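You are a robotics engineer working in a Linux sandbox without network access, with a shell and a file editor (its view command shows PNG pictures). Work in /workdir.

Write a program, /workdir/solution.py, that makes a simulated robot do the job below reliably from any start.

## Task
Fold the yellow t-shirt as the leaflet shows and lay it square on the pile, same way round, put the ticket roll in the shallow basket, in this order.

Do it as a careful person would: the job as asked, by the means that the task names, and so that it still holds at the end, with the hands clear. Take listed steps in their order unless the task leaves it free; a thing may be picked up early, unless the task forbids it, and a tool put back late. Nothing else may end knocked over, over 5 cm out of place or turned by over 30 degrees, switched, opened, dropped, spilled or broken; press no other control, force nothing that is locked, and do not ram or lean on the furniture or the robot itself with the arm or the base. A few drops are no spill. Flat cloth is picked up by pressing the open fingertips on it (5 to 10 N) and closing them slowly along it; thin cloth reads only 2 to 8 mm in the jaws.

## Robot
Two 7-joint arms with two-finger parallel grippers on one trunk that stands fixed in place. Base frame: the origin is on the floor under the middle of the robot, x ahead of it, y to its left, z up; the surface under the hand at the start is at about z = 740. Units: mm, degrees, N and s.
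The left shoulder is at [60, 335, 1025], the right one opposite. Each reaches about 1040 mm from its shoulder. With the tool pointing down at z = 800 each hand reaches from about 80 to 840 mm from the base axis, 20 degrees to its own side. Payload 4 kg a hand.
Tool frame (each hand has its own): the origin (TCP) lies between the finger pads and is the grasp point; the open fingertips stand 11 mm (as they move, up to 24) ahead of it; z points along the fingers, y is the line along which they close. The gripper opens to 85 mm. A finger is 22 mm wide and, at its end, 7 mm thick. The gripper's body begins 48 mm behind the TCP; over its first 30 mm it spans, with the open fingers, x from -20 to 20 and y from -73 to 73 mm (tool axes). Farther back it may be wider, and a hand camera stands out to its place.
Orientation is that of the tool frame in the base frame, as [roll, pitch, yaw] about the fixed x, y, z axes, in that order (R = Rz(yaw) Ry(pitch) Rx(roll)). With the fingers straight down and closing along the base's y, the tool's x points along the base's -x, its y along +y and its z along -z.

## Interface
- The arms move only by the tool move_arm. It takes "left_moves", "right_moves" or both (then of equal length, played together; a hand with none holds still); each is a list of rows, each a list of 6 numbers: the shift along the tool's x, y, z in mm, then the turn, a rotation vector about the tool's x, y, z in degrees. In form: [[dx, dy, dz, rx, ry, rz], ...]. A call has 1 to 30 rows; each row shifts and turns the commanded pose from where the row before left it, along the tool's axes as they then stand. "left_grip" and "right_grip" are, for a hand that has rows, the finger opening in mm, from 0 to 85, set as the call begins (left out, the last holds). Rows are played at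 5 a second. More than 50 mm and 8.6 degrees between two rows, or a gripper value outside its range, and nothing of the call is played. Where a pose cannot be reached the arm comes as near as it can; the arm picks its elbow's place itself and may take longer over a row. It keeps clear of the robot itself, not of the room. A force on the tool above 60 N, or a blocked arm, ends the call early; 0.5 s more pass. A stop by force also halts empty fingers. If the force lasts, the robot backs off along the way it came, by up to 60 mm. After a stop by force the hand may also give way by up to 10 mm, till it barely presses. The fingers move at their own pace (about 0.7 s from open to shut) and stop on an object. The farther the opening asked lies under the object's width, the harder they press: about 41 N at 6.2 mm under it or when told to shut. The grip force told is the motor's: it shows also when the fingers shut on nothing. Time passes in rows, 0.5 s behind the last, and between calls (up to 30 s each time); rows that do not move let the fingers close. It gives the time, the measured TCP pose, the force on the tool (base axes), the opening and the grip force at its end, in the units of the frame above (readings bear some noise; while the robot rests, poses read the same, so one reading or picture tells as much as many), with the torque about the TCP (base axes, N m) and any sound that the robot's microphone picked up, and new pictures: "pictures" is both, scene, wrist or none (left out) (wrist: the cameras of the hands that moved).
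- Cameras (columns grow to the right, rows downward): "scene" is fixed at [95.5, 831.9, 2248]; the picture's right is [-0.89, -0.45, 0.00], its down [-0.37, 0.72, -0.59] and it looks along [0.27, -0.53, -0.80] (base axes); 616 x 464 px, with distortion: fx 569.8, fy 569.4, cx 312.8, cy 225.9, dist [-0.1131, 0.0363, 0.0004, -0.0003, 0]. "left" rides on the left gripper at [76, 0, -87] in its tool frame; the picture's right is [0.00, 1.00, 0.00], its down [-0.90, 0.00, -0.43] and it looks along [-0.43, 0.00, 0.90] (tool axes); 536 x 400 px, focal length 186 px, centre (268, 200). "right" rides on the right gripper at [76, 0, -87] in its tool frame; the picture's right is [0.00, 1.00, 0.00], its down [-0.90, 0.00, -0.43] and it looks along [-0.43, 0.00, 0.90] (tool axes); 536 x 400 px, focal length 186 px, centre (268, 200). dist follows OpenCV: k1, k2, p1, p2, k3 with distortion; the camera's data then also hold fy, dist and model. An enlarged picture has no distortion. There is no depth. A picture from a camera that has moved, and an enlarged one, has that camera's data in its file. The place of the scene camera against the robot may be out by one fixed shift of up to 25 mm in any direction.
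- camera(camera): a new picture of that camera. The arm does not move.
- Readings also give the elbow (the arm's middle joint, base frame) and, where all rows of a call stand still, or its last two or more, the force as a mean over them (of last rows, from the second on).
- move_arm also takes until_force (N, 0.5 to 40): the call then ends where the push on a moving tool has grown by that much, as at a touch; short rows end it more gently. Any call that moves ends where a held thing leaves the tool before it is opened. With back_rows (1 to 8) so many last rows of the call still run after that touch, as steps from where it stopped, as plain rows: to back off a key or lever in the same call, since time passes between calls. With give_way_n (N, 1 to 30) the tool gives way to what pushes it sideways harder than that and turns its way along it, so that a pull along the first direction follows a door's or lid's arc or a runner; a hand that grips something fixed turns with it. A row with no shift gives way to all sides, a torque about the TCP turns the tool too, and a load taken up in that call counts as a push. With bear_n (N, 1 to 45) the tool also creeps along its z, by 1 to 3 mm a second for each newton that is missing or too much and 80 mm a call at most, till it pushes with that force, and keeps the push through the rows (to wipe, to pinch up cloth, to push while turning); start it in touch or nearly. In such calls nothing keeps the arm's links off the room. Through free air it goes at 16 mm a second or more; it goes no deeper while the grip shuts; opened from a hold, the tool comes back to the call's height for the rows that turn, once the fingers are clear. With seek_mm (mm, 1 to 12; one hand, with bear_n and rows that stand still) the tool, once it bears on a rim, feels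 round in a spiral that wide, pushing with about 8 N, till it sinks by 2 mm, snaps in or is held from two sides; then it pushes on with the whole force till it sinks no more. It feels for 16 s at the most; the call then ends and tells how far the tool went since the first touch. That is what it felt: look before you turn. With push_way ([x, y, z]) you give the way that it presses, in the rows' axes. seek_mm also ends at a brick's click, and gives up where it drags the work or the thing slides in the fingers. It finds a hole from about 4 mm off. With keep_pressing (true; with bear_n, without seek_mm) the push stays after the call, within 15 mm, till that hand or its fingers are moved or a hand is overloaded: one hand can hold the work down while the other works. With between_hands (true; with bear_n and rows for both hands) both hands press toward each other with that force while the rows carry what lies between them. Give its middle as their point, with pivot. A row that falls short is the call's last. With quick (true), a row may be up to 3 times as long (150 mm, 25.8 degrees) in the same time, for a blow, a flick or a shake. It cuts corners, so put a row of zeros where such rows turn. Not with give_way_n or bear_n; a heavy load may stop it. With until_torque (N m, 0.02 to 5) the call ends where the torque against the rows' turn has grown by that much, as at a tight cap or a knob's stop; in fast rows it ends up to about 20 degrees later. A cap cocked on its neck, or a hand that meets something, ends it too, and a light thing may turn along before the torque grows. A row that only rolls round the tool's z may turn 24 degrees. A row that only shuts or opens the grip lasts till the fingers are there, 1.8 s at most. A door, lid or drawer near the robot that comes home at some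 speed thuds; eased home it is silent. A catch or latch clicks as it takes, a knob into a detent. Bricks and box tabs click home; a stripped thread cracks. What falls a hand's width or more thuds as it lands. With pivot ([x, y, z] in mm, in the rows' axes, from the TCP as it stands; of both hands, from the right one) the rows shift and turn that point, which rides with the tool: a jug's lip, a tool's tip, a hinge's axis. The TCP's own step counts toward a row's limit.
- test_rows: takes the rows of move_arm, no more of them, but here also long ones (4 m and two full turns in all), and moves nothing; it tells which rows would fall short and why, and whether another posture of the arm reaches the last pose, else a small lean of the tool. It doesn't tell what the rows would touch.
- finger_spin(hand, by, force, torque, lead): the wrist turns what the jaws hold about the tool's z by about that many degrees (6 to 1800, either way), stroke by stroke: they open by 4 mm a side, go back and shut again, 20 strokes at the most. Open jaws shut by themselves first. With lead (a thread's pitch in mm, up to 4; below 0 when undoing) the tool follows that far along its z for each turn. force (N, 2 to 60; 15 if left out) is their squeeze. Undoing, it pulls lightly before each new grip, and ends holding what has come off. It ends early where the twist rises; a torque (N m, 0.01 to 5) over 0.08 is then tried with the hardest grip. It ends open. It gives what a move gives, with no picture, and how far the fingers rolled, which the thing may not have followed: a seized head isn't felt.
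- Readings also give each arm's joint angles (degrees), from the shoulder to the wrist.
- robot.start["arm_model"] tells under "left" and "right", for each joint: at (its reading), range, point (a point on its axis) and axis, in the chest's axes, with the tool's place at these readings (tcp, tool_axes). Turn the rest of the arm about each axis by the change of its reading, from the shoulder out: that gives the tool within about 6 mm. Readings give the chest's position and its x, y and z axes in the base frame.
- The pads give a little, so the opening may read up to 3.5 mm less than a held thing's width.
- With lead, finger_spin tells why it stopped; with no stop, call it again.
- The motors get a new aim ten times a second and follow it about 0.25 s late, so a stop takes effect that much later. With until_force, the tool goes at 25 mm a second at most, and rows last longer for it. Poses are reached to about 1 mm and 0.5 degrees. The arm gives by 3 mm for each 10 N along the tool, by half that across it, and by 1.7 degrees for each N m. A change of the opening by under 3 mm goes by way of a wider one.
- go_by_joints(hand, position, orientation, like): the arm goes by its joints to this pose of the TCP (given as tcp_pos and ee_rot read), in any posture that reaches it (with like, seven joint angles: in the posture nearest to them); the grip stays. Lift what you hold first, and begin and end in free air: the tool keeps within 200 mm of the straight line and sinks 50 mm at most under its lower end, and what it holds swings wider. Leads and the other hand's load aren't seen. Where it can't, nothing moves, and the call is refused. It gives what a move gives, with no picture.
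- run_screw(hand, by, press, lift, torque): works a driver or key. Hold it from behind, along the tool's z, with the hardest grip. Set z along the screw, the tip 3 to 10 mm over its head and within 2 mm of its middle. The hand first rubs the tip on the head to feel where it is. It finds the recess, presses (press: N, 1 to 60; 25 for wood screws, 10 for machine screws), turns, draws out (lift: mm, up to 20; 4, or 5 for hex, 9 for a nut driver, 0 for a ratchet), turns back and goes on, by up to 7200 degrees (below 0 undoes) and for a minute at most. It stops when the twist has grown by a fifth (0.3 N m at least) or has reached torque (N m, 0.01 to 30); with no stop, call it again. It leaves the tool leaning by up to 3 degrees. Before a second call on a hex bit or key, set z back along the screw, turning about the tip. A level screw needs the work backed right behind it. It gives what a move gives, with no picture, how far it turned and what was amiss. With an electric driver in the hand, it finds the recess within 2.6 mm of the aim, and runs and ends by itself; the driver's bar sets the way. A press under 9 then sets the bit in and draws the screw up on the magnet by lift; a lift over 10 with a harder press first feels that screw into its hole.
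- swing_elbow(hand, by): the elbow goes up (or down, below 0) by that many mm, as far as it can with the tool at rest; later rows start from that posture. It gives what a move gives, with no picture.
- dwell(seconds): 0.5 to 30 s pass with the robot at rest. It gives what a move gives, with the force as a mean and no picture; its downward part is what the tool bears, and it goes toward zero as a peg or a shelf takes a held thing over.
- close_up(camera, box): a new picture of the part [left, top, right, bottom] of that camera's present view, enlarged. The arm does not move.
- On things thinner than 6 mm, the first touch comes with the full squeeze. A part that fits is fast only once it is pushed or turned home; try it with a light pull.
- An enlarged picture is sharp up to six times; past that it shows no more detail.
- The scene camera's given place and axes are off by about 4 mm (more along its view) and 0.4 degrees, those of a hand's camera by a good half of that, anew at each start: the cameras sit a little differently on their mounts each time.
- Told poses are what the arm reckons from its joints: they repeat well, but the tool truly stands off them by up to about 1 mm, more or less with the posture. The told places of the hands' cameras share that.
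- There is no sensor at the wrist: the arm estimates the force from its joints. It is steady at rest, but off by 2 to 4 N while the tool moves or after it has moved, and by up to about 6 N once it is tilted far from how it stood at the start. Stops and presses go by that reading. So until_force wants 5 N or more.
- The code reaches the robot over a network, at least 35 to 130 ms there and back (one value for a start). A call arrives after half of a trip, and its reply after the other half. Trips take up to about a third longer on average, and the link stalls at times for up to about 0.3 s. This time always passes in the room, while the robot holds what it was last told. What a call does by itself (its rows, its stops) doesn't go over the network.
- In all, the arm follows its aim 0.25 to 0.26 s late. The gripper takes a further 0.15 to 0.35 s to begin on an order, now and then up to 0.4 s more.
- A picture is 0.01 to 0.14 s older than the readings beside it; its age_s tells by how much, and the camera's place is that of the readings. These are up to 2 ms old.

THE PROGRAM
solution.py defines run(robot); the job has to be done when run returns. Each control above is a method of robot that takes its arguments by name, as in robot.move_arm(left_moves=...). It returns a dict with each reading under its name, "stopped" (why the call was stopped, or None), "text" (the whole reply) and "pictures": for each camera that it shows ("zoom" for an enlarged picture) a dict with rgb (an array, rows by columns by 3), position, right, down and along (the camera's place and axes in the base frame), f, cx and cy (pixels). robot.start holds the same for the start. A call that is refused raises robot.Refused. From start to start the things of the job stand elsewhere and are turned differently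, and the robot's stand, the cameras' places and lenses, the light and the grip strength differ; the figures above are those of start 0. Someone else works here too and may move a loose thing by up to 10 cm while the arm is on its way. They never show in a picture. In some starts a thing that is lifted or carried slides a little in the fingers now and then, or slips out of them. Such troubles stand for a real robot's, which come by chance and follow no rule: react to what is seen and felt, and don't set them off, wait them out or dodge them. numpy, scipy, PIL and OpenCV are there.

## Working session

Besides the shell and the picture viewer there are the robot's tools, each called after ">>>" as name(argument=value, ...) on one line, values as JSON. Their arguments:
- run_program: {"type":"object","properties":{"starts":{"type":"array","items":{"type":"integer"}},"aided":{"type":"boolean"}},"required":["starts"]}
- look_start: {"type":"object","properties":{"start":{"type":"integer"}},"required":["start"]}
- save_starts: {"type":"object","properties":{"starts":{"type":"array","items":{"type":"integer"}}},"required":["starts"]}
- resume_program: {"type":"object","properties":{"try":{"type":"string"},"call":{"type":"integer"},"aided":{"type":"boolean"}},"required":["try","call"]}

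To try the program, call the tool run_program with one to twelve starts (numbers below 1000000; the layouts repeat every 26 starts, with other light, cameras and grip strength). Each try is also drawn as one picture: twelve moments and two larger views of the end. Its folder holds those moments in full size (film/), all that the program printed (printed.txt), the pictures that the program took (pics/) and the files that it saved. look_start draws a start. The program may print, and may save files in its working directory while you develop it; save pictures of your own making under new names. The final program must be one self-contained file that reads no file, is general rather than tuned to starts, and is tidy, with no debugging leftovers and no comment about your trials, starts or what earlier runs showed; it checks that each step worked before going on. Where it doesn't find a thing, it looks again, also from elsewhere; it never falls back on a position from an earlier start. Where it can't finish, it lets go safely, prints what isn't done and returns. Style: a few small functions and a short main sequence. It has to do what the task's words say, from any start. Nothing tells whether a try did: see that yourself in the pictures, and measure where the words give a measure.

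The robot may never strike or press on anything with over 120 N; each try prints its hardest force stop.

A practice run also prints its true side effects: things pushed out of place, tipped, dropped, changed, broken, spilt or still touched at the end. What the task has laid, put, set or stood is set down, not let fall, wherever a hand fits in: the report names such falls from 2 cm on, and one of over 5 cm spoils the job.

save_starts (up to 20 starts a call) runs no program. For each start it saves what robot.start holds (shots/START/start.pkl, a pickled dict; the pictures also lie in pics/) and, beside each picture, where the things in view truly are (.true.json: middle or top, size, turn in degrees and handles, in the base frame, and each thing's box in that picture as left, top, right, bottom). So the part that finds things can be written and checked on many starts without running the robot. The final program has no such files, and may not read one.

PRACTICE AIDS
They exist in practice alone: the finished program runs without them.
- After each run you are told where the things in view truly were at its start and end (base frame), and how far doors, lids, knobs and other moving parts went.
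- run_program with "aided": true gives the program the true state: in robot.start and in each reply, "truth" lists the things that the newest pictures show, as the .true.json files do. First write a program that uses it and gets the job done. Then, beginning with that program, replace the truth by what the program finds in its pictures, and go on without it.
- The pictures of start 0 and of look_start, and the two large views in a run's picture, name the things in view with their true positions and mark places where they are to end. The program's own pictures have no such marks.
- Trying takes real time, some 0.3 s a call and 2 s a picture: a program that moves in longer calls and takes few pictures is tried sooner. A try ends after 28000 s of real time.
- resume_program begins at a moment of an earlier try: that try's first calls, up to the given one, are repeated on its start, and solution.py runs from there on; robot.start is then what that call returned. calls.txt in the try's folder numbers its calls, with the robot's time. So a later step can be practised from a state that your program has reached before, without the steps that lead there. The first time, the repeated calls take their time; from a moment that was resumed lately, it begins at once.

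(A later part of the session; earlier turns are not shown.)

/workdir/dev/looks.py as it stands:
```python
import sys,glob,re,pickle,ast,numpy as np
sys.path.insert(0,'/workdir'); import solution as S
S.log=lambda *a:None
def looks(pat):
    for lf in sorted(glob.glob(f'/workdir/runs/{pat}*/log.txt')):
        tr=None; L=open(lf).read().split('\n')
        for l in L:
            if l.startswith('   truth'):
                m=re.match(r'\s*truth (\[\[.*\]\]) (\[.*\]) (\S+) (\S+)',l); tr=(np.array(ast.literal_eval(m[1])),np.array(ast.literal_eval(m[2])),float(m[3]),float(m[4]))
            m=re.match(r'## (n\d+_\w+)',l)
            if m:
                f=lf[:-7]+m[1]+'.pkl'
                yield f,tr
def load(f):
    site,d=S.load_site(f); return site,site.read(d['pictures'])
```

View /workdir/pics/m.png

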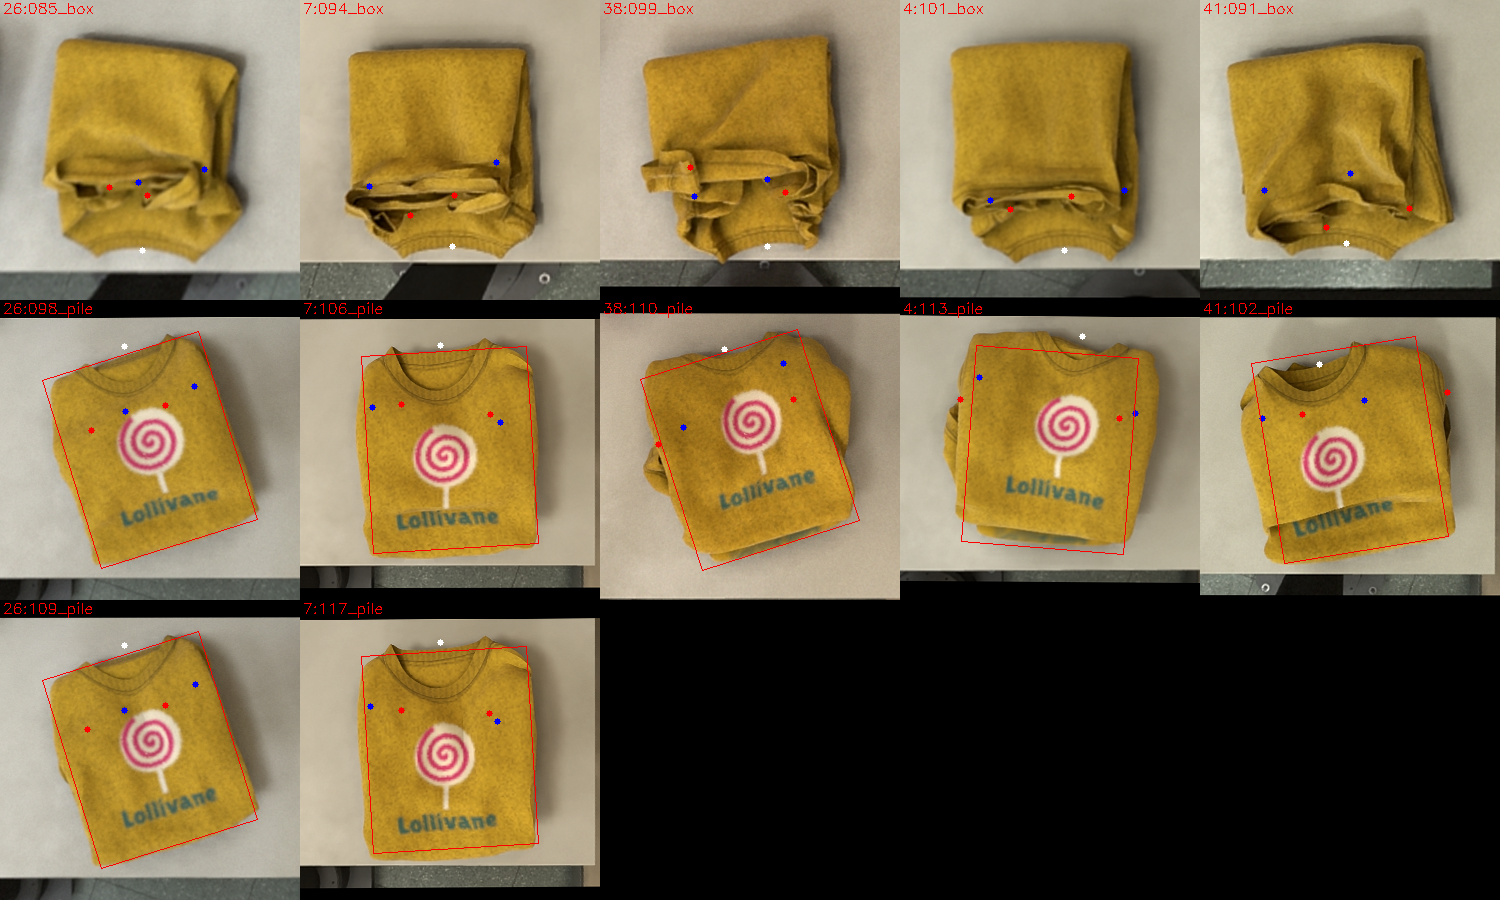

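```bash
cd /workdir && python3 dev/rv.py 5 310 260 027_26:n051 027_7:n062 027_38:n065 027_4:n065 027_41:n056 027_26:n061 027_7:n071 027_38:n074 027_4:n076 027_41:n065 027_26:n070 027_7:n080 027_38:n085 027_4:n086 027_41:n075; ./lg 027_start4 102 113 230; ./lg 027_start7 95 106 230; ./lg 027_start41 92 102 230; ./lg 027_start38 100 110 230
```

```text
102 [2343|214.5] locate>stand r[478 -402 1055][0 0 0] F[1 1 -1] w85.1 
104 [2356|219.2] pinch>press l[627 77 792][-88 1 -26] F[-2 0 1] w32.0 r[630 -81 792][-88 0 0] F[-1 1 -2] w32.0 
 truth [[454,29,766],[468,-38,761],[474,-96,760],[465,52,752]] [409,-30,742] 0.29 783.0
105 [2367|220.2] pinch>press l[627 77 772][-88 1 -26] F[-2 0 6] w32.3 r[630 -81 772][-89 0 0] F[0 2 3] w32.3 
 truth [[454,30,766],[469,-38,761],[474,-96,760],[465,52,752]] [409,-30,742] 0.3 783.0
106 [2376|220.9] pinch>press l[627 77 772][-88 1 -26] F[-2 -1 7] w32.3 r[630 -81 772][-89 0 0] F[-1 1 5] w32.3 
 truth [[454,30,766],[469,-38,761],[474,-96,761],[465,52,752]] [409,-30,742] 0.3 783.0
107 [2396|222.4] pinch>grip l[628 77 772][-88 1 -27] F[-1 -1 5] w1.7 r[630 -80 772][-89 0 0] F[-2 2 4] w4.0 
 truth [[465,40,760],[477,-36,761],[479,-95,760],[471,54,752]] [415,-28,742] 0.3 779.0
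108 [2577|230] lay_on_pile>carry l[553 -316 895][-95 16 -29] F[-2 1 1] w1.7 r[542 -474 903][-95 15 0] F[0 1 0] w2.6 
 truth [[597,-309,749],[589,-478,790],[594,-494,783],[637,-329,782]] [669,-437,742] 0.23 885.0
109 [2614|231.7] lay_on_pile>carry l[453 -309 814][-95 15 -27] F[-3 0 1] w1.7 r[441 -466 820][-95 15 0] F[2 2 0] w2.6 
 truth [[599,-297,742],[578,-477,789],[584,-496,783],[624,-326,782]] [667,-437,766] 0.33 820.0
110 [2626|233.1] release>grip l[453 -309 819][-95 15 -27] F[-1 0 -1] w35.6 r[441 -466 824][-95 15 0] F[1 2 -2] w36.0 
 truth [[599,-304,744],[578,-478,788],[583,-496,783],[623,-324,784]] [668,-438,762] 0.33 822.0
111 [2639|235] lay_on_pile>release l[422 -295 914][-95 15 -27] F[-2 1 2] w35.6 r[409 -464 924][-95 15 0] F[1 -1 0] w35.6 
112 [2643|239.2] lies_on_pile>stand l[434 155 1114][0 0 0] F[-2 0 1] w85.1 r[476 -403 1054][0 0 0] F[1 2 -1] w85.1 
## n113_pile area 44780.0 {'pile': (([543.3,-402. ,175.6]),([215.9,179.7])),'overhang': 24,'printed': (1628,None),'at': ([-26.5,12. ]),'ext': ([-127.7,-108.1,82.8,99.3,-115.3,-92.9,95.2,112.4])}
95 [2504|209.1] locate>stand r[366 -495 1055][0 0 0] F[-2 2 -2] w85.2 
97 [2517|213.9] pinch>press l[506 -80 790][-87 1 -27] F[2 0 1] w31.7 r[512 -228 792][-87 0 0] F[-1 0 0] w31.9 
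98 [2526|214.9] pinch>press l[507 -81 772][-87 1 -27] F[1 -1 9] w31.9 r[512 -228 772][-87 0 0] F[-2 1 3] w31.9 
 truth [[337,-121,778],[360,-170,764],[395,-218,755],[369,-76,755]] [303,-169,742] 0.28 799.0
99 [2544|215.8] pinch>press l[507 -81 772][-87 1 -27] F[1 -1 8] w31.9 r[513 -228 771][-87 0 0] F[-3 1 5] w32.4 
 truth [[337,-122,778],[360,-170,764],[395,-218,755],[369,-76,755]] [303,-169,742] 0.28 799.0
100 [2574|217.4] pinch>grip l[509 -82 773][-87 2 -27] F[2 -2 9] w6.5 r[512 -227 772][-87 0 0] F[-3 2 5] w4.8 
 truth [[349,-117,777],[370,-169,765],[402,-217,755],[379,-74,755]] [310,-165,742] 0.28 801.0
101 [2685|224.8] lay_on_pile>carry l[395 -417 855][-86 15 -27] F[1 -2 1] w5.5 r[403 -565 862][-86 15 0] F[-2 1 -2] w4.3 
 truth [[486,-448,783],[477,-544,783],[482,-552,797],[494,-415,783]] [562,-497,748] 0.24 854.0
102 [2704|226.2] lay_on_pile>carry l[330 -422 817][-86 15 -27] F[3 -1 6] w5.5 r[338 -568 821][-86 15 0] F[-2 1 0] w4.3 
 truth [[478,-443,784],[469,-540,784],[460,-552,798],[476,-411,794]] [545,-486,783] 0.28 822.0
103 [2719|227.8] release>grip l[330 -422 817][-86 15 -27] F[0 -1 1] w35.5 r[339 -568 825][-86 15 0] F[-2 1 -2] w36.5 
 truth [[481,-443,784],[470,-540,783],[462,-551,798],[478,-411,794]] [546,-486,783] 0.29 824.0
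104 [2726|229.7] lay_on_pile>release l[299 -408 913][-86 15 -27] F[1 -3 2] w35.5 r[307 -569 924][-86 15 0] F[-4 2 0] w36.7 
105 [2730|233.7] lies_on_pile>stand l[434 9 1112][0 0 0] F[1 0 1] w85.2 r[365 -495 1055][0 0 0] F[-3 0 -1] w84.7 
## n106_pile area 41448.0 {'pile': (([431.4,-496. ,183.7]),([217.2,181.6])),'overhang': 9,'printed': (1712,None),'at': ([6.8,-10. ]),'ext': ([-118.1,-96.2,100.8,114.3,-100.1,-86.6,82. ,95.7])}
92 [2093|188.7] locate>stand r[327 -97 1054][0 0 0] F[1 -1 1] w84.7 
94 [2102|192.6] pinch>press l[441 339 791][-81 4 -27] F[0 -1 -1] w31.5 r[462 177 790][-81 0 0]  w32.5 
95 [2111|193.6] pinch>press l[441 339 772][-81 3 -27] F[0 2 7] w31.8 r[462 179 771][-81 0 0] F[2 0 7] w32.5 
 truth [[271,265,746],[292,172,757],[329,236,751],[312,332,753]] [252,241,742] 0.31 792.0
96 [2205|199.4] pinch>grip l[440 339 772][-82 4 -26] F[-1 1 8] w5.9 r[464 180 773][-81 0 0] F[2 -1 7] w7.3 
 truth [[278,271,745],[303,172,758],[335,238,751],[320,336,753]] [258,245,742] 0.29 791.0
97 [2294|207] lay_on_pile>carry l[352 -13 858][-81 12 -27] F[-2 0 -1] w5.6 r[373 -174 860][-81 15 0] F[1 1 2] w6.3 
 truth [[442,-41,783],[463,-191,776],[453,-114,783],[443,2,780]] [484,-72,783] 0.26 858.0
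98 [2316|208.3] lay_on_pile>carry l[290 -25 820][-81 6 -24] F[2 -1 2] w5.9 r[314 -184 819][-81 3 -3] F[2 -1 4] w6.6 
 truth [[431,-43,785],[454,-203,775],[447,-111,783],[424,1,794]] [487,-61,783] 0.31 820.0
99 [2334|210] release>grip l[289 -25 818][-81 6 -24] F[-1 -2 -2] w35.7 r[314 -183 820][-81 3 -3] F[1 0 1] w36.4 
 truth [[432,-43,785],[456,-203,772],[447,-111,783],[427,1,794]] [487,-62,783] 0.31 820.0
100 [2345|211.2] lay_on_pile>release l[263 -13 916][-81 6 -24] F[0 1 -2] w36.0 r[288 -184 920][-81 3 -3] F[1 0 2] w36.4 
 truth [[432,-43,785],[456,-203,772],[447,-111,783],[427,1,795]] [487,-62,783] 0.32 820.0
101 [2349|214.4] lies_on_pile>stand l[436 420 1113][0 0 0] F[-3 -2 0] w85.0 r[326 -95 1054][0 0 0] F[-1 -1 0] w85.0 
## n102_pile area 45048.0 {'pile': (([392.5,-95.5,189.2]),([222.4,183.1])),'overhang': 22,'printed': (1756,None),'at': ([8. ,-24.2]),'ext': ([-113.6,-89.8,100.2,114.2,-112.6,-96.3,93.8,111.9])}
100 [2290|206.6] locate>stand r[513 -639 1056][0 0 0] F[-3 0 1] w85.3 
102 [2305|211.4] pinch>press l[594 -96 789][-85 4 -45] F[1 1 1] w31.9 r[622 -261 789][-85 0 0] F[-1 1 0] w31.9 
103 [2318|212.4] pinch>press l[595 -97 771][-85 4 -45] F[1 0 7] w31.9 r[622 -261 771][-85 0 0] F[-3 0 8] w32.5 
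 truth [[492,-129,778],[464,-233,775],[477,-212,745],[459,-131,763]] [403,-212,742] 0.28 792.0
104 [2341|214] pinch>grip l[596 -97 772][-85 4 -45] F[2 0 8] w3.2 r[623 -260 771][-85 1 0] F[-3 0 9] w5.5 
 truth [[505,-129,778],[476,-233,774],[485,-215,745],[466,-132,765]] [411,-214,742] 0.27 792.0
105 [2473|221.7] lay_on_pile>carry l[588 -533 921][-72 37 -65] F[1 1 0] w2.9 r[640 -694 944][-72 15 0] F[1 2 2] w5.2 GUARD 4
 truth [[601,-545,788],[661,-673,786],[684,-657,782],[613,-564,782]] [709,-611,742] 0.18 933.0
106 [2517|223.8] lay_on_pile>carry l[464 -574 810][-72 24 -63] F[4 3 4] w2.9 r[510 -735 820][-72 15 0] F[1 1 2] w5.2 
 truth [[581,-539,789],[633,-686,795],[673,-674,784],[601,-564,783]] [686,-608,756] 0.31 824.0
107 [2576|226.4] release>grip l[460 -574 807][-72 24 -63] F[0 0 4] w35.7 r[510 -736 824][-72 15 0]  w36.0 
 truth [[585,-538,786],[634,-686,794],[674,-675,783],[603,-565,782]] [689,-610,753] 0.31 825.0
108 [2590|228.5] lay_on_pile>release l[429 -551 888][-72 24 -63] F[2 1 1] w35.7 r[478 -738 922][-72 15 0] F[0 0 1] w36.0 
 truth [[585,-537,785],[634,-686,794],[674,-675,783],[603,-565,782]] [689,-610,753] 0.32 826.0
109 [2594|232.1] lies_on_pile>stand l[434 -17 1115][0 0 0]  w85.3 r[513 -638 1054][0 1 0] F[0 -1 -1] w85.3 
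## n110_pile area 43680.0 {'pile': (([578.5,-638.1,197.9]),([220.7,181.1])),'overhang': 34,'printed': (1708,None),'at': ([-27.5,7.7]),'ext': ([-123.5,-100. ,90.7,107.4,-116.1,-87.7,96.6,124.6])}
```

View /workdir/pics/m.png

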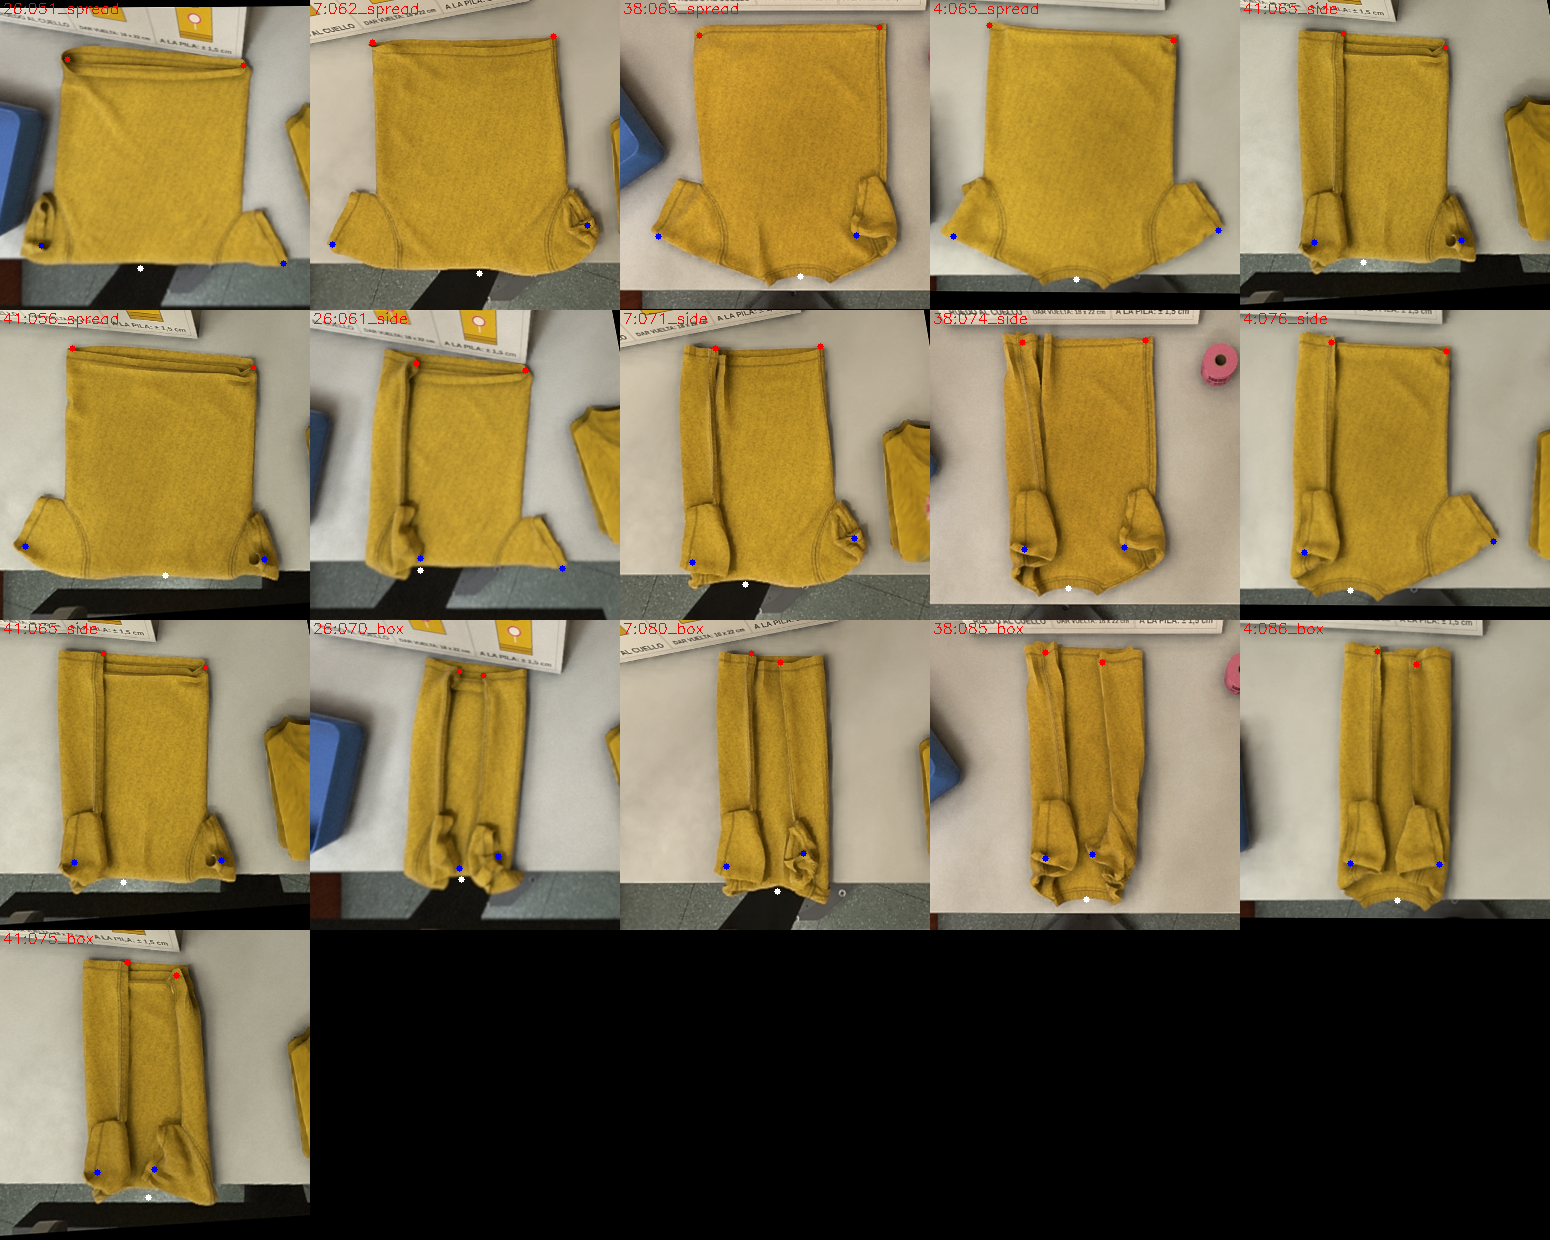

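```bash
cd /workdir && python3 dev/rv.py 3 500 165 027_41:n102 027_38:n099 027_41:n091; cp pics/m.png pics/m2.png; python3 dev/rv.py 6 260 300 027_3:n052 027_38:n126 027_38:n137 027_38:n148 027_38:n159 027_38:n170 027_3:n145 027_4:n128 027_4:n140 027_4:n151 027_4:n162 027_4:n176;  ./lg 027_start41 66 90 200 | grep -v truth; ./lg 027_start3 52 64 200 | grep -v truth
```

```text
66 [1732|139.4] pinch>press l[245 83 781][17 0 0] F[-2 1 0] w32.5 r[576 110 783][-2 0 0] F[1 -1 2] w31.8 
67 [1761|141.1] pinch>press l[247 80 766][17 1 -1] F[-1 -1 15] w33.2 r[577 111 765][-2 0 0] F[0 -1 6] w32.5 
68 [1775|141.8] pinch>press l[247 80 766][17 0 0] F[0 0 11] w32.9 r[577 112 765][-2 0 0] F[0 -1 8] w32.5 
69 [1828|147.7] pinch>grip l[248 79 768][16 1 -1] F[1 -2 14] w5.2 r[576 112 766][-2 0 0] F[1 0 8] w2.4 
70 [1859|151.7] swing>carry l[254 240 777][17 -15 -51] F[-2 1 -3] w2.4 r[570 193 775][-2 21 -9] F[4 -1 3] w2.4 GUARD 7
71 [1868|153.2] release>grip l[254 240 788][17 -15 -51] F[-3 1 -5] w36.0 r[570 192 776][-2 21 -9] F[4 -1 2] w36.4 
72 [1875|155.2] fold_side>release l[247 263 877][17 -15 -51] F[-1 0 -3] w36.4 r[546 197 874][-2 21 -9] F[0 -1 3] w36.4 
73 [1877|157.6] look>stand l[467 419 1149][0 -6 0] F[-2 1 -2] w85.0 r[465 76 1149][0 0 6] F[0 0 1] w85.0 
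## n075_box area 74032.0 {'box': (([405.6,240.8,2. ]),([391.5,191.8])),'bulge': 21,'dent': 21}
76 [1887|162.4] pinch>press l[584 326 787][92 0 -9] F[0 0 -1] w32.5 r[576 181 786][-88 0 9] F[1 0 3] w31.5 
77 [1895|163.4] pinch>press l[585 326 768][92 0 -9] F[-2 0 7] w32.5 r[577 182 770][-88 0 9] F[-1 -2 8] w31.8 
78 [1902|164.2] pinch>press l[585 326 768][92 0 -9] F[-1 0 7] w32.5 r[577 182 769][-88 0 9] F[-1 -3 10] w31.8 
79 [1959|170.1] pinch>grip l[585 326 769][92 1 -9] F[-1 -1 8] w5.9 r[576 184 770][-88 -1 9] F[-2 0 10] w5.2 
80 [1978|171.6] fold_hem>carry l[629 328 862][92 0 -9] F[0 1 -2] w5.6 r[620 180 860][-88 6 15] F[-1 0 2] w4.9 
81 [2024|176.2] swing>carry l[403 322 875][92 15 -15] F[0 0 -1] w5.2 r[406 175 865][-88 36 15] F[0 2 2] w4.9 
## slid [-5.6 -0.2] pull 82.54608709352746
84 [2043|178.4] swing>carry l[369 321 848][92 7 -17] F[0 0 -1] w5.2 r[375 176 843][-88 34 11] F[0 0 2] w4.9 !! right hand out of reach,approached as far as the arm can: row 2 (row 2: the arm would mee
85 [2049|179.2] swing>carry l[352 320 835][92 3 -18] F[0 2 -1] w5.2 r[376 175 843][-88 34 11] F[1 1 0] w4.9 !! right hand out of reach,approached as far as the arm can: row 1 (row 1: the arm would mee
86 [2062|180.7] carry l[307 315 795][92 -9 -9] F[-2 3 0] w5.2 r[311 173 793][-88 24 15] F[2 -1 0] w4.9 
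87 [2072|181.7] release>grip l[307 315 797][92 -9 -9] F[-2 2 -2] w36.0 r[311 174 799][-88 24 15] F[1 1 0] w36.0 
88 [2081|182.8] fold_hem>release l[291 319 897][92 -9 -9] F[0 1 -3] w36.0 r[277 166 896][-88 24 15] F[2 1 0] w36.0 
89 [2089|186.1] look>stand l[468 419 1149][0 -6 0] F[-2 0 -2] w85.0 r[465 76 1149][0 0 6] F[1 0 1] w84.7 
## n091_box area 42256.0 {'box': (([356.7,239.1,8.5]),([213.5,196.2])),'bulge': 16,'dent': 13}
53 [1818|123.5] release>grip r[663 -171 771][-86 0 9] F[0 1 0] w35.5 
54 [1826|124.8] bare_the_hem>release r[649 -175 870][-86 0 9] F[0 1 -1] w35.5 
55 [1833|128.8] pinch>press l[435 203 784][-47 -6 7] F[-2 1 3] w31.7 r[664 133 788][13 12 3] F[1 1 0] w31.7 
56 [1840|129.8] pinch>press l[435 203 776][-47 -6 7] F[-1 1 6] w31.7 r[664 133 768][13 12 3] F[0 1 4] w32.0 GUARD 11
57 [1845|130.7] pinch>press l[435 203 776][-47 -6 7] F[-1 1 6] w31.7 r[664 133 768][13 12 3] F[0 1 5] w32.0 GUARD 2
58 [1850|131.5] pinch>press l[435 203 776][-47 -6 7] F[-1 1 6] w31.7 r[664 133 768][13 12 3] F[-1 1 6] w32.0 GUARD 2
59 [1855|132.3] pinch>press l[435 203 776][-47 -6 7] F[-1 1 6] w31.7 r[664 134 768][13 12 3] F[-1 0 7] w32.0 GUARD 2
60 [1860|133.3] pinch>press l[435 203 776][-47 -6 7] F[-1 1 6] w31.7 r[664 134 768][13 12 3] F[-1 0 7] w32.0 GUARD 2
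61 [1864|134.1] pinch>press l[435 203 776][-47 -6 7] F[-1 1 6] w31.7 r[664 134 768][13 12 3] F[-1 0 7] w32.0 GUARD 2
62 [1890|140] pinch>grip l[435 203 774][-47 -6 7] F[-1 1 0] w0.0 r[666 132 768][13 12 3] F[1 0 8] w5.1 
!! MISHAP the fingers did not get hold of the cloth
63 [1905|142.4] release>grip l[435 203 774][-47 -6 7] F[-1 1 0] w35.8 r[666 132 770][13 12 3] F[1 2 -1] w35.8 
64 [1915|144.4] lower>release l[424 200 873][-47 -6 7] F[-1 1 0] w35.8 r[644 130 859][13 12 3] F[1 0 -1] w35.8 
```

View /workdir/pics/m2.png

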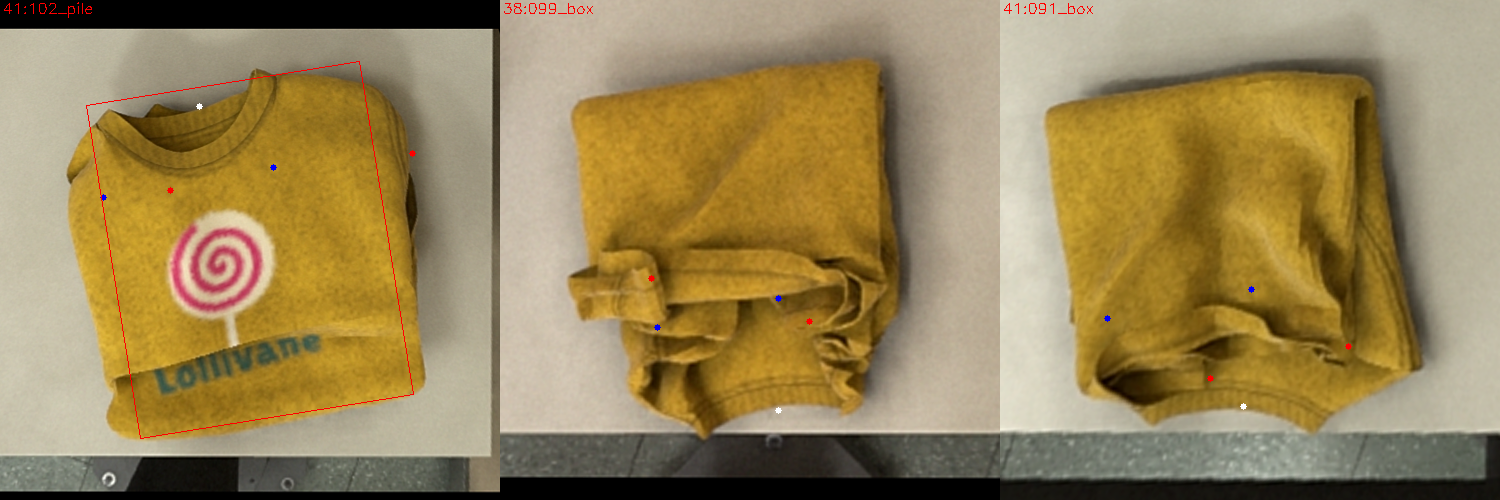

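View /workdir/pics/m.png

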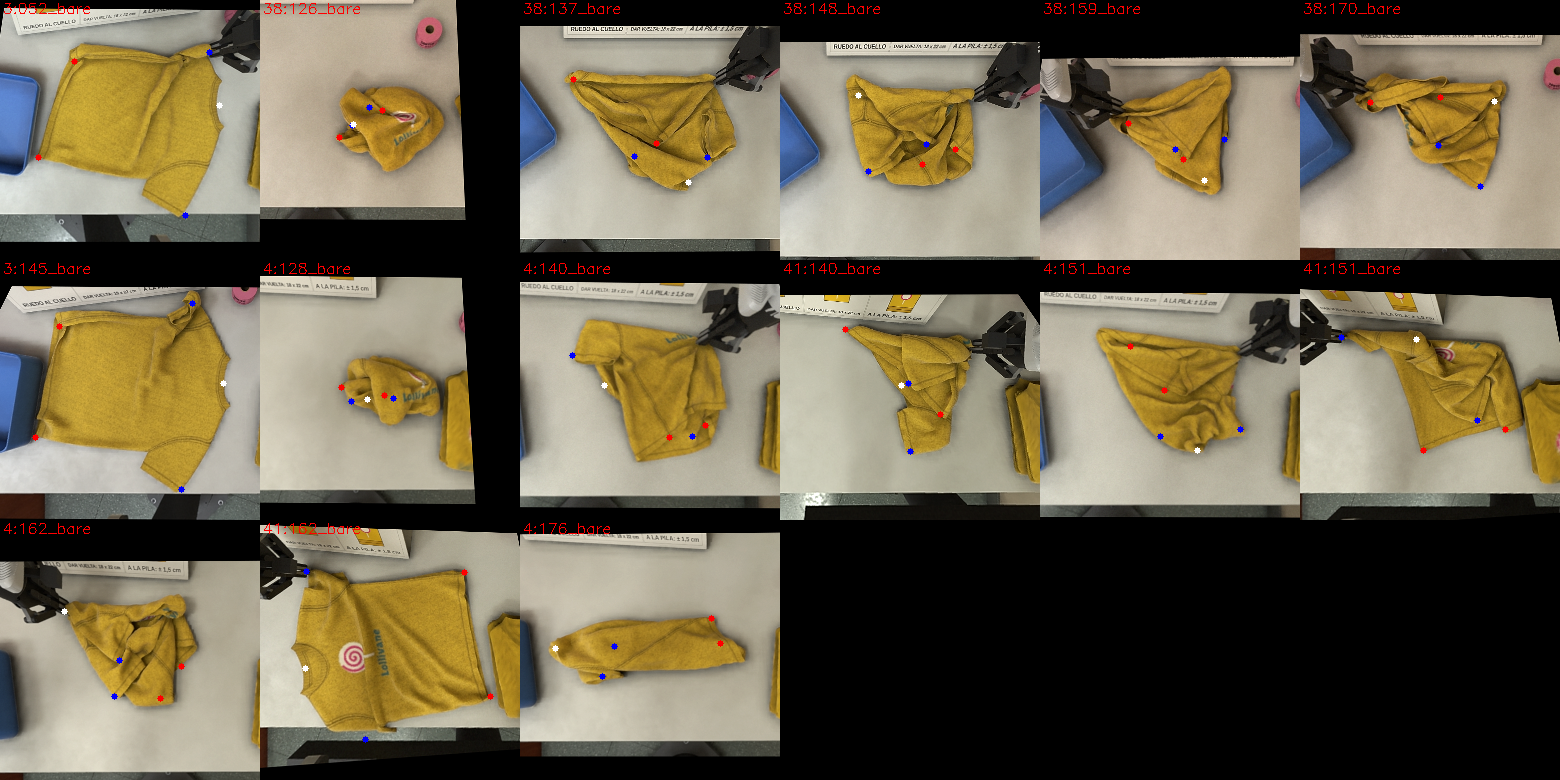

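```bash
cd /workdir && cp -r src /tmp/src_v7 && grep -h "out of reach" runs/027_*/log.txt | sed 's/.*!! \(.* hand out\)/\1/' | cut -c1-260; grep -h '^166 ' runs/027_start4/log.txt | cut -c100-400; grep -h -e '^## fold_side' -e 'fold_side>swing' runs/027_*/log.txt | sed 's/F\[[^]]*\]//g; s/  */ /g; s/\[ /[/g; s/\(\.[0-9]\)[0-9]*/\1/g' | cut -c1-150; cat dev/ed.py; cat dev/mockhooks.py; ls shots | head -30 | tr '\n' ' '
```

```text
right hand out of reach, approached as far as the arm can: row 2 (row 2: the arm would meet the robot's body; short by 5.0 mm and 1.0 degrees)
right hand out of reach, approached as far as the arm can: row 1 (row 1: the arm would meet the robot's body; short by 26.0 mm and 3.0 degrees)
3 853][-6  1  6] F[1 1 1] w0.0 stopped in row 3 (right hand): the held thing left the tool; the commanded pose is now the measured one  !! stopped in row 3 (right hand): the held thing left the tool; the commanded pose is now the measured one
## fold_side [206.1 -146.7 -4.1] 1 90.0 [83.4 179.1 402.5 141.7]
56 [1652|125.4] fold_side>swing>carry l[601 -133 773][-4 24 18] w2.5 r[296 -139 774][-7 -15 39] w2.9 
## fold_side [206.9 -135.8 -4.5] -1 88.6 [109.6 -180.1 392.8 -153.5]
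65 [1850|146.1] fold_side>swing>carry l[310 -156 774][13 9 -39] w3.6 r[595 -186 771][-4 0 -39] w2.9 
## fold_side [395.4 -219.9 2.6] 1 90.0 [74.9 180.6 410.2 151.5]
69 [1945|151.8] fold_side>swing>carry l[785 -159 769][-13 45 -3] w2.0 r[467 -205 774][-15 9 39] w2.3 
## fold_side [395.1 -211.8 2.7] -1 90.3 [71.7 -155.7 409.9 -155.3]
80 [2052|172.7] fold_side>swing>carry l[465 -246 776][81 9 -39] w2.9 r[801 -218 773][3 18 -30] w2.3 
## fold_side [366.5 -4.9 -2.4] 1 90.0 [77.9 180.4 421.3 150.7]
71 [1972|154.1] fold_side>swing>carry l[779 15 774][-3 27 15] w2.0 r[443 6 776][-21 9 39] w4.0 
## fold_side [366.5 -5.1 -1.4] -1 86.8 [80. -180.9 415.5 -149.2]
81 [2101|176.6] fold_side>swing>carry l[444 -9 773][17 9 -39] w4.3 r[773 -44 776][-2 24 -18] w3.3 
## fold_side [169.9 255.3 -1.5] 1 90.0 [71.4 180.6 412.2 149. ]
60 [1673|128.3] fold_side>swing>carry l[583 273 783][-1 0 39] w2.1 r[240 266 775][-50 9 39] w3.1 GUARD 11
## fold_side [170.1 264.5 -1.5] -1 96.0 [78.7 -180.5 409.9 -140.2]
70 [1859|151.7] fold_side>swing>carry l[254 240 777][17 -15 -51] w2.4 r[570 193 775][-2 21 -9] w2.4 GUARD 7
## fold_side [166.3 303.7 -12.8] 1 90.0 [87.8 180.3 387.4 140.6]
## fold_side [229.1 -179.8 3.5] 1 90.0 [78.1 179.3 417.1 146.5]
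66 [2073|156.2] fold_side>swing>carry l[635 -115 774][3 18 12] w2.9 r[308 -158 776][-15 -12 39] w4.1 
## fold_side [229.2 -182.2 5.4] -1 90.8 [70.3 -179.2 405.9 -153. ]
75 [2232|177.2] fold_side>swing>carry l[297 -191 774][53 9 -39] w4.1 r[636 -167 772][5 0 -39] w1.9 
def sub(f,a,b,n=1):
    f='/workdir/src/'+f if '/' not in f else f
    s=open(f).read(); assert a in s,(f,a); open(f,'w').write(s.replace(a,b) if n==0 else s.replace(a,b,n))
def cut(f,a,b,new):
    f='/workdir/src/'+f if '/' not in f else f
    s=open(f).read(); i=s.index(a); j=s.index(b,i+1) if b else len(s); open(f,'w').write(s[:i]+new+s[j:])
def h_trail(arms,site,hand,*a):
    e=arms.pose[hand][:2]; m.shirt=[S.to_table(np.r_[e,S.angle_of(site.centre-e)],[(-10,0),(100,70),(200,80),(390,0),(200,-60),(80,-50)])]
def h_lay(arms,site,*a):
    m.stage+=1; m.taut=320; f=np.r_[S.line_of(arms)[0],site.spread[2]]; m.stitch=None
    if m.stage==1: m.shirt=[S.to_table(f,[(10,190),(10,-190),(-120,-140),(-270,-70),(-200,100)])]
    elif m.stage==2:
        g=np.r_[S.to_table(f,(110,0)),f[2]+180]; m.shirt=[S.to_table(g,np.maximum(S.OUTLINE,[100,-999]))]; m.stitch=g
    elif m.stage==-2:
        g=np.r_[0,0,f[2]-102.5]; g[:2]=S.to_table(f,(12,-168))-S.to_table(g,(430,156)); m.shirt=[S.to_table(g,S.OUTLINE)]; m.stitch=g
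    else: m.frame=site.spread+[-5,3,1]; m.shirt=[S.to_table(m.frame,S.OUTLINE)]
after('trail',h_trail); after('draw_over_edge',h_lay); m.stitch=None

def h_side(arms,site,seen,frame,side,d):
    m.frame=frame; m.shirt=[S.to_table(frame,np.minimum(S.OUTLINE,[999,90]))] if side==1 else [rect(np.r_[S.to_table(frame,(212,0)),frame[2]],424,180)]
def h_fold(arms,crease,flights,parts):
    if len(parts)==2: m.shirt=[rect(np.r_[S.to_table(crease,(-105,0)),crease[2]],218,180)]
def h_pile(*a): m.shirt=[]; m.extra=[(np.r_[S.to_table(np.array(m.L[1],float),(-18,0)),m.L[1][2]],62)]
def h_roll(arms,hand,*a): m.roll=a[-1][hand][:2]
after('fold_side',h_side); after('swing',h_fold); after('lay_on_pile',h_pile); after('move_roll',h_roll)
S.collar_beyond=lambda *a:214
if 'resume(' in open('/workdir/exp.py').read() and hasattr(S,'experiment'): m.shirt=[S.to_table(np.array([290,11,15.4]),S.OUTLINE)]
0 1 10 11 12 13 14 15 16 17 18 19 2 20 21 22 23 24 25 3 4 5 6 7 8 9 
```

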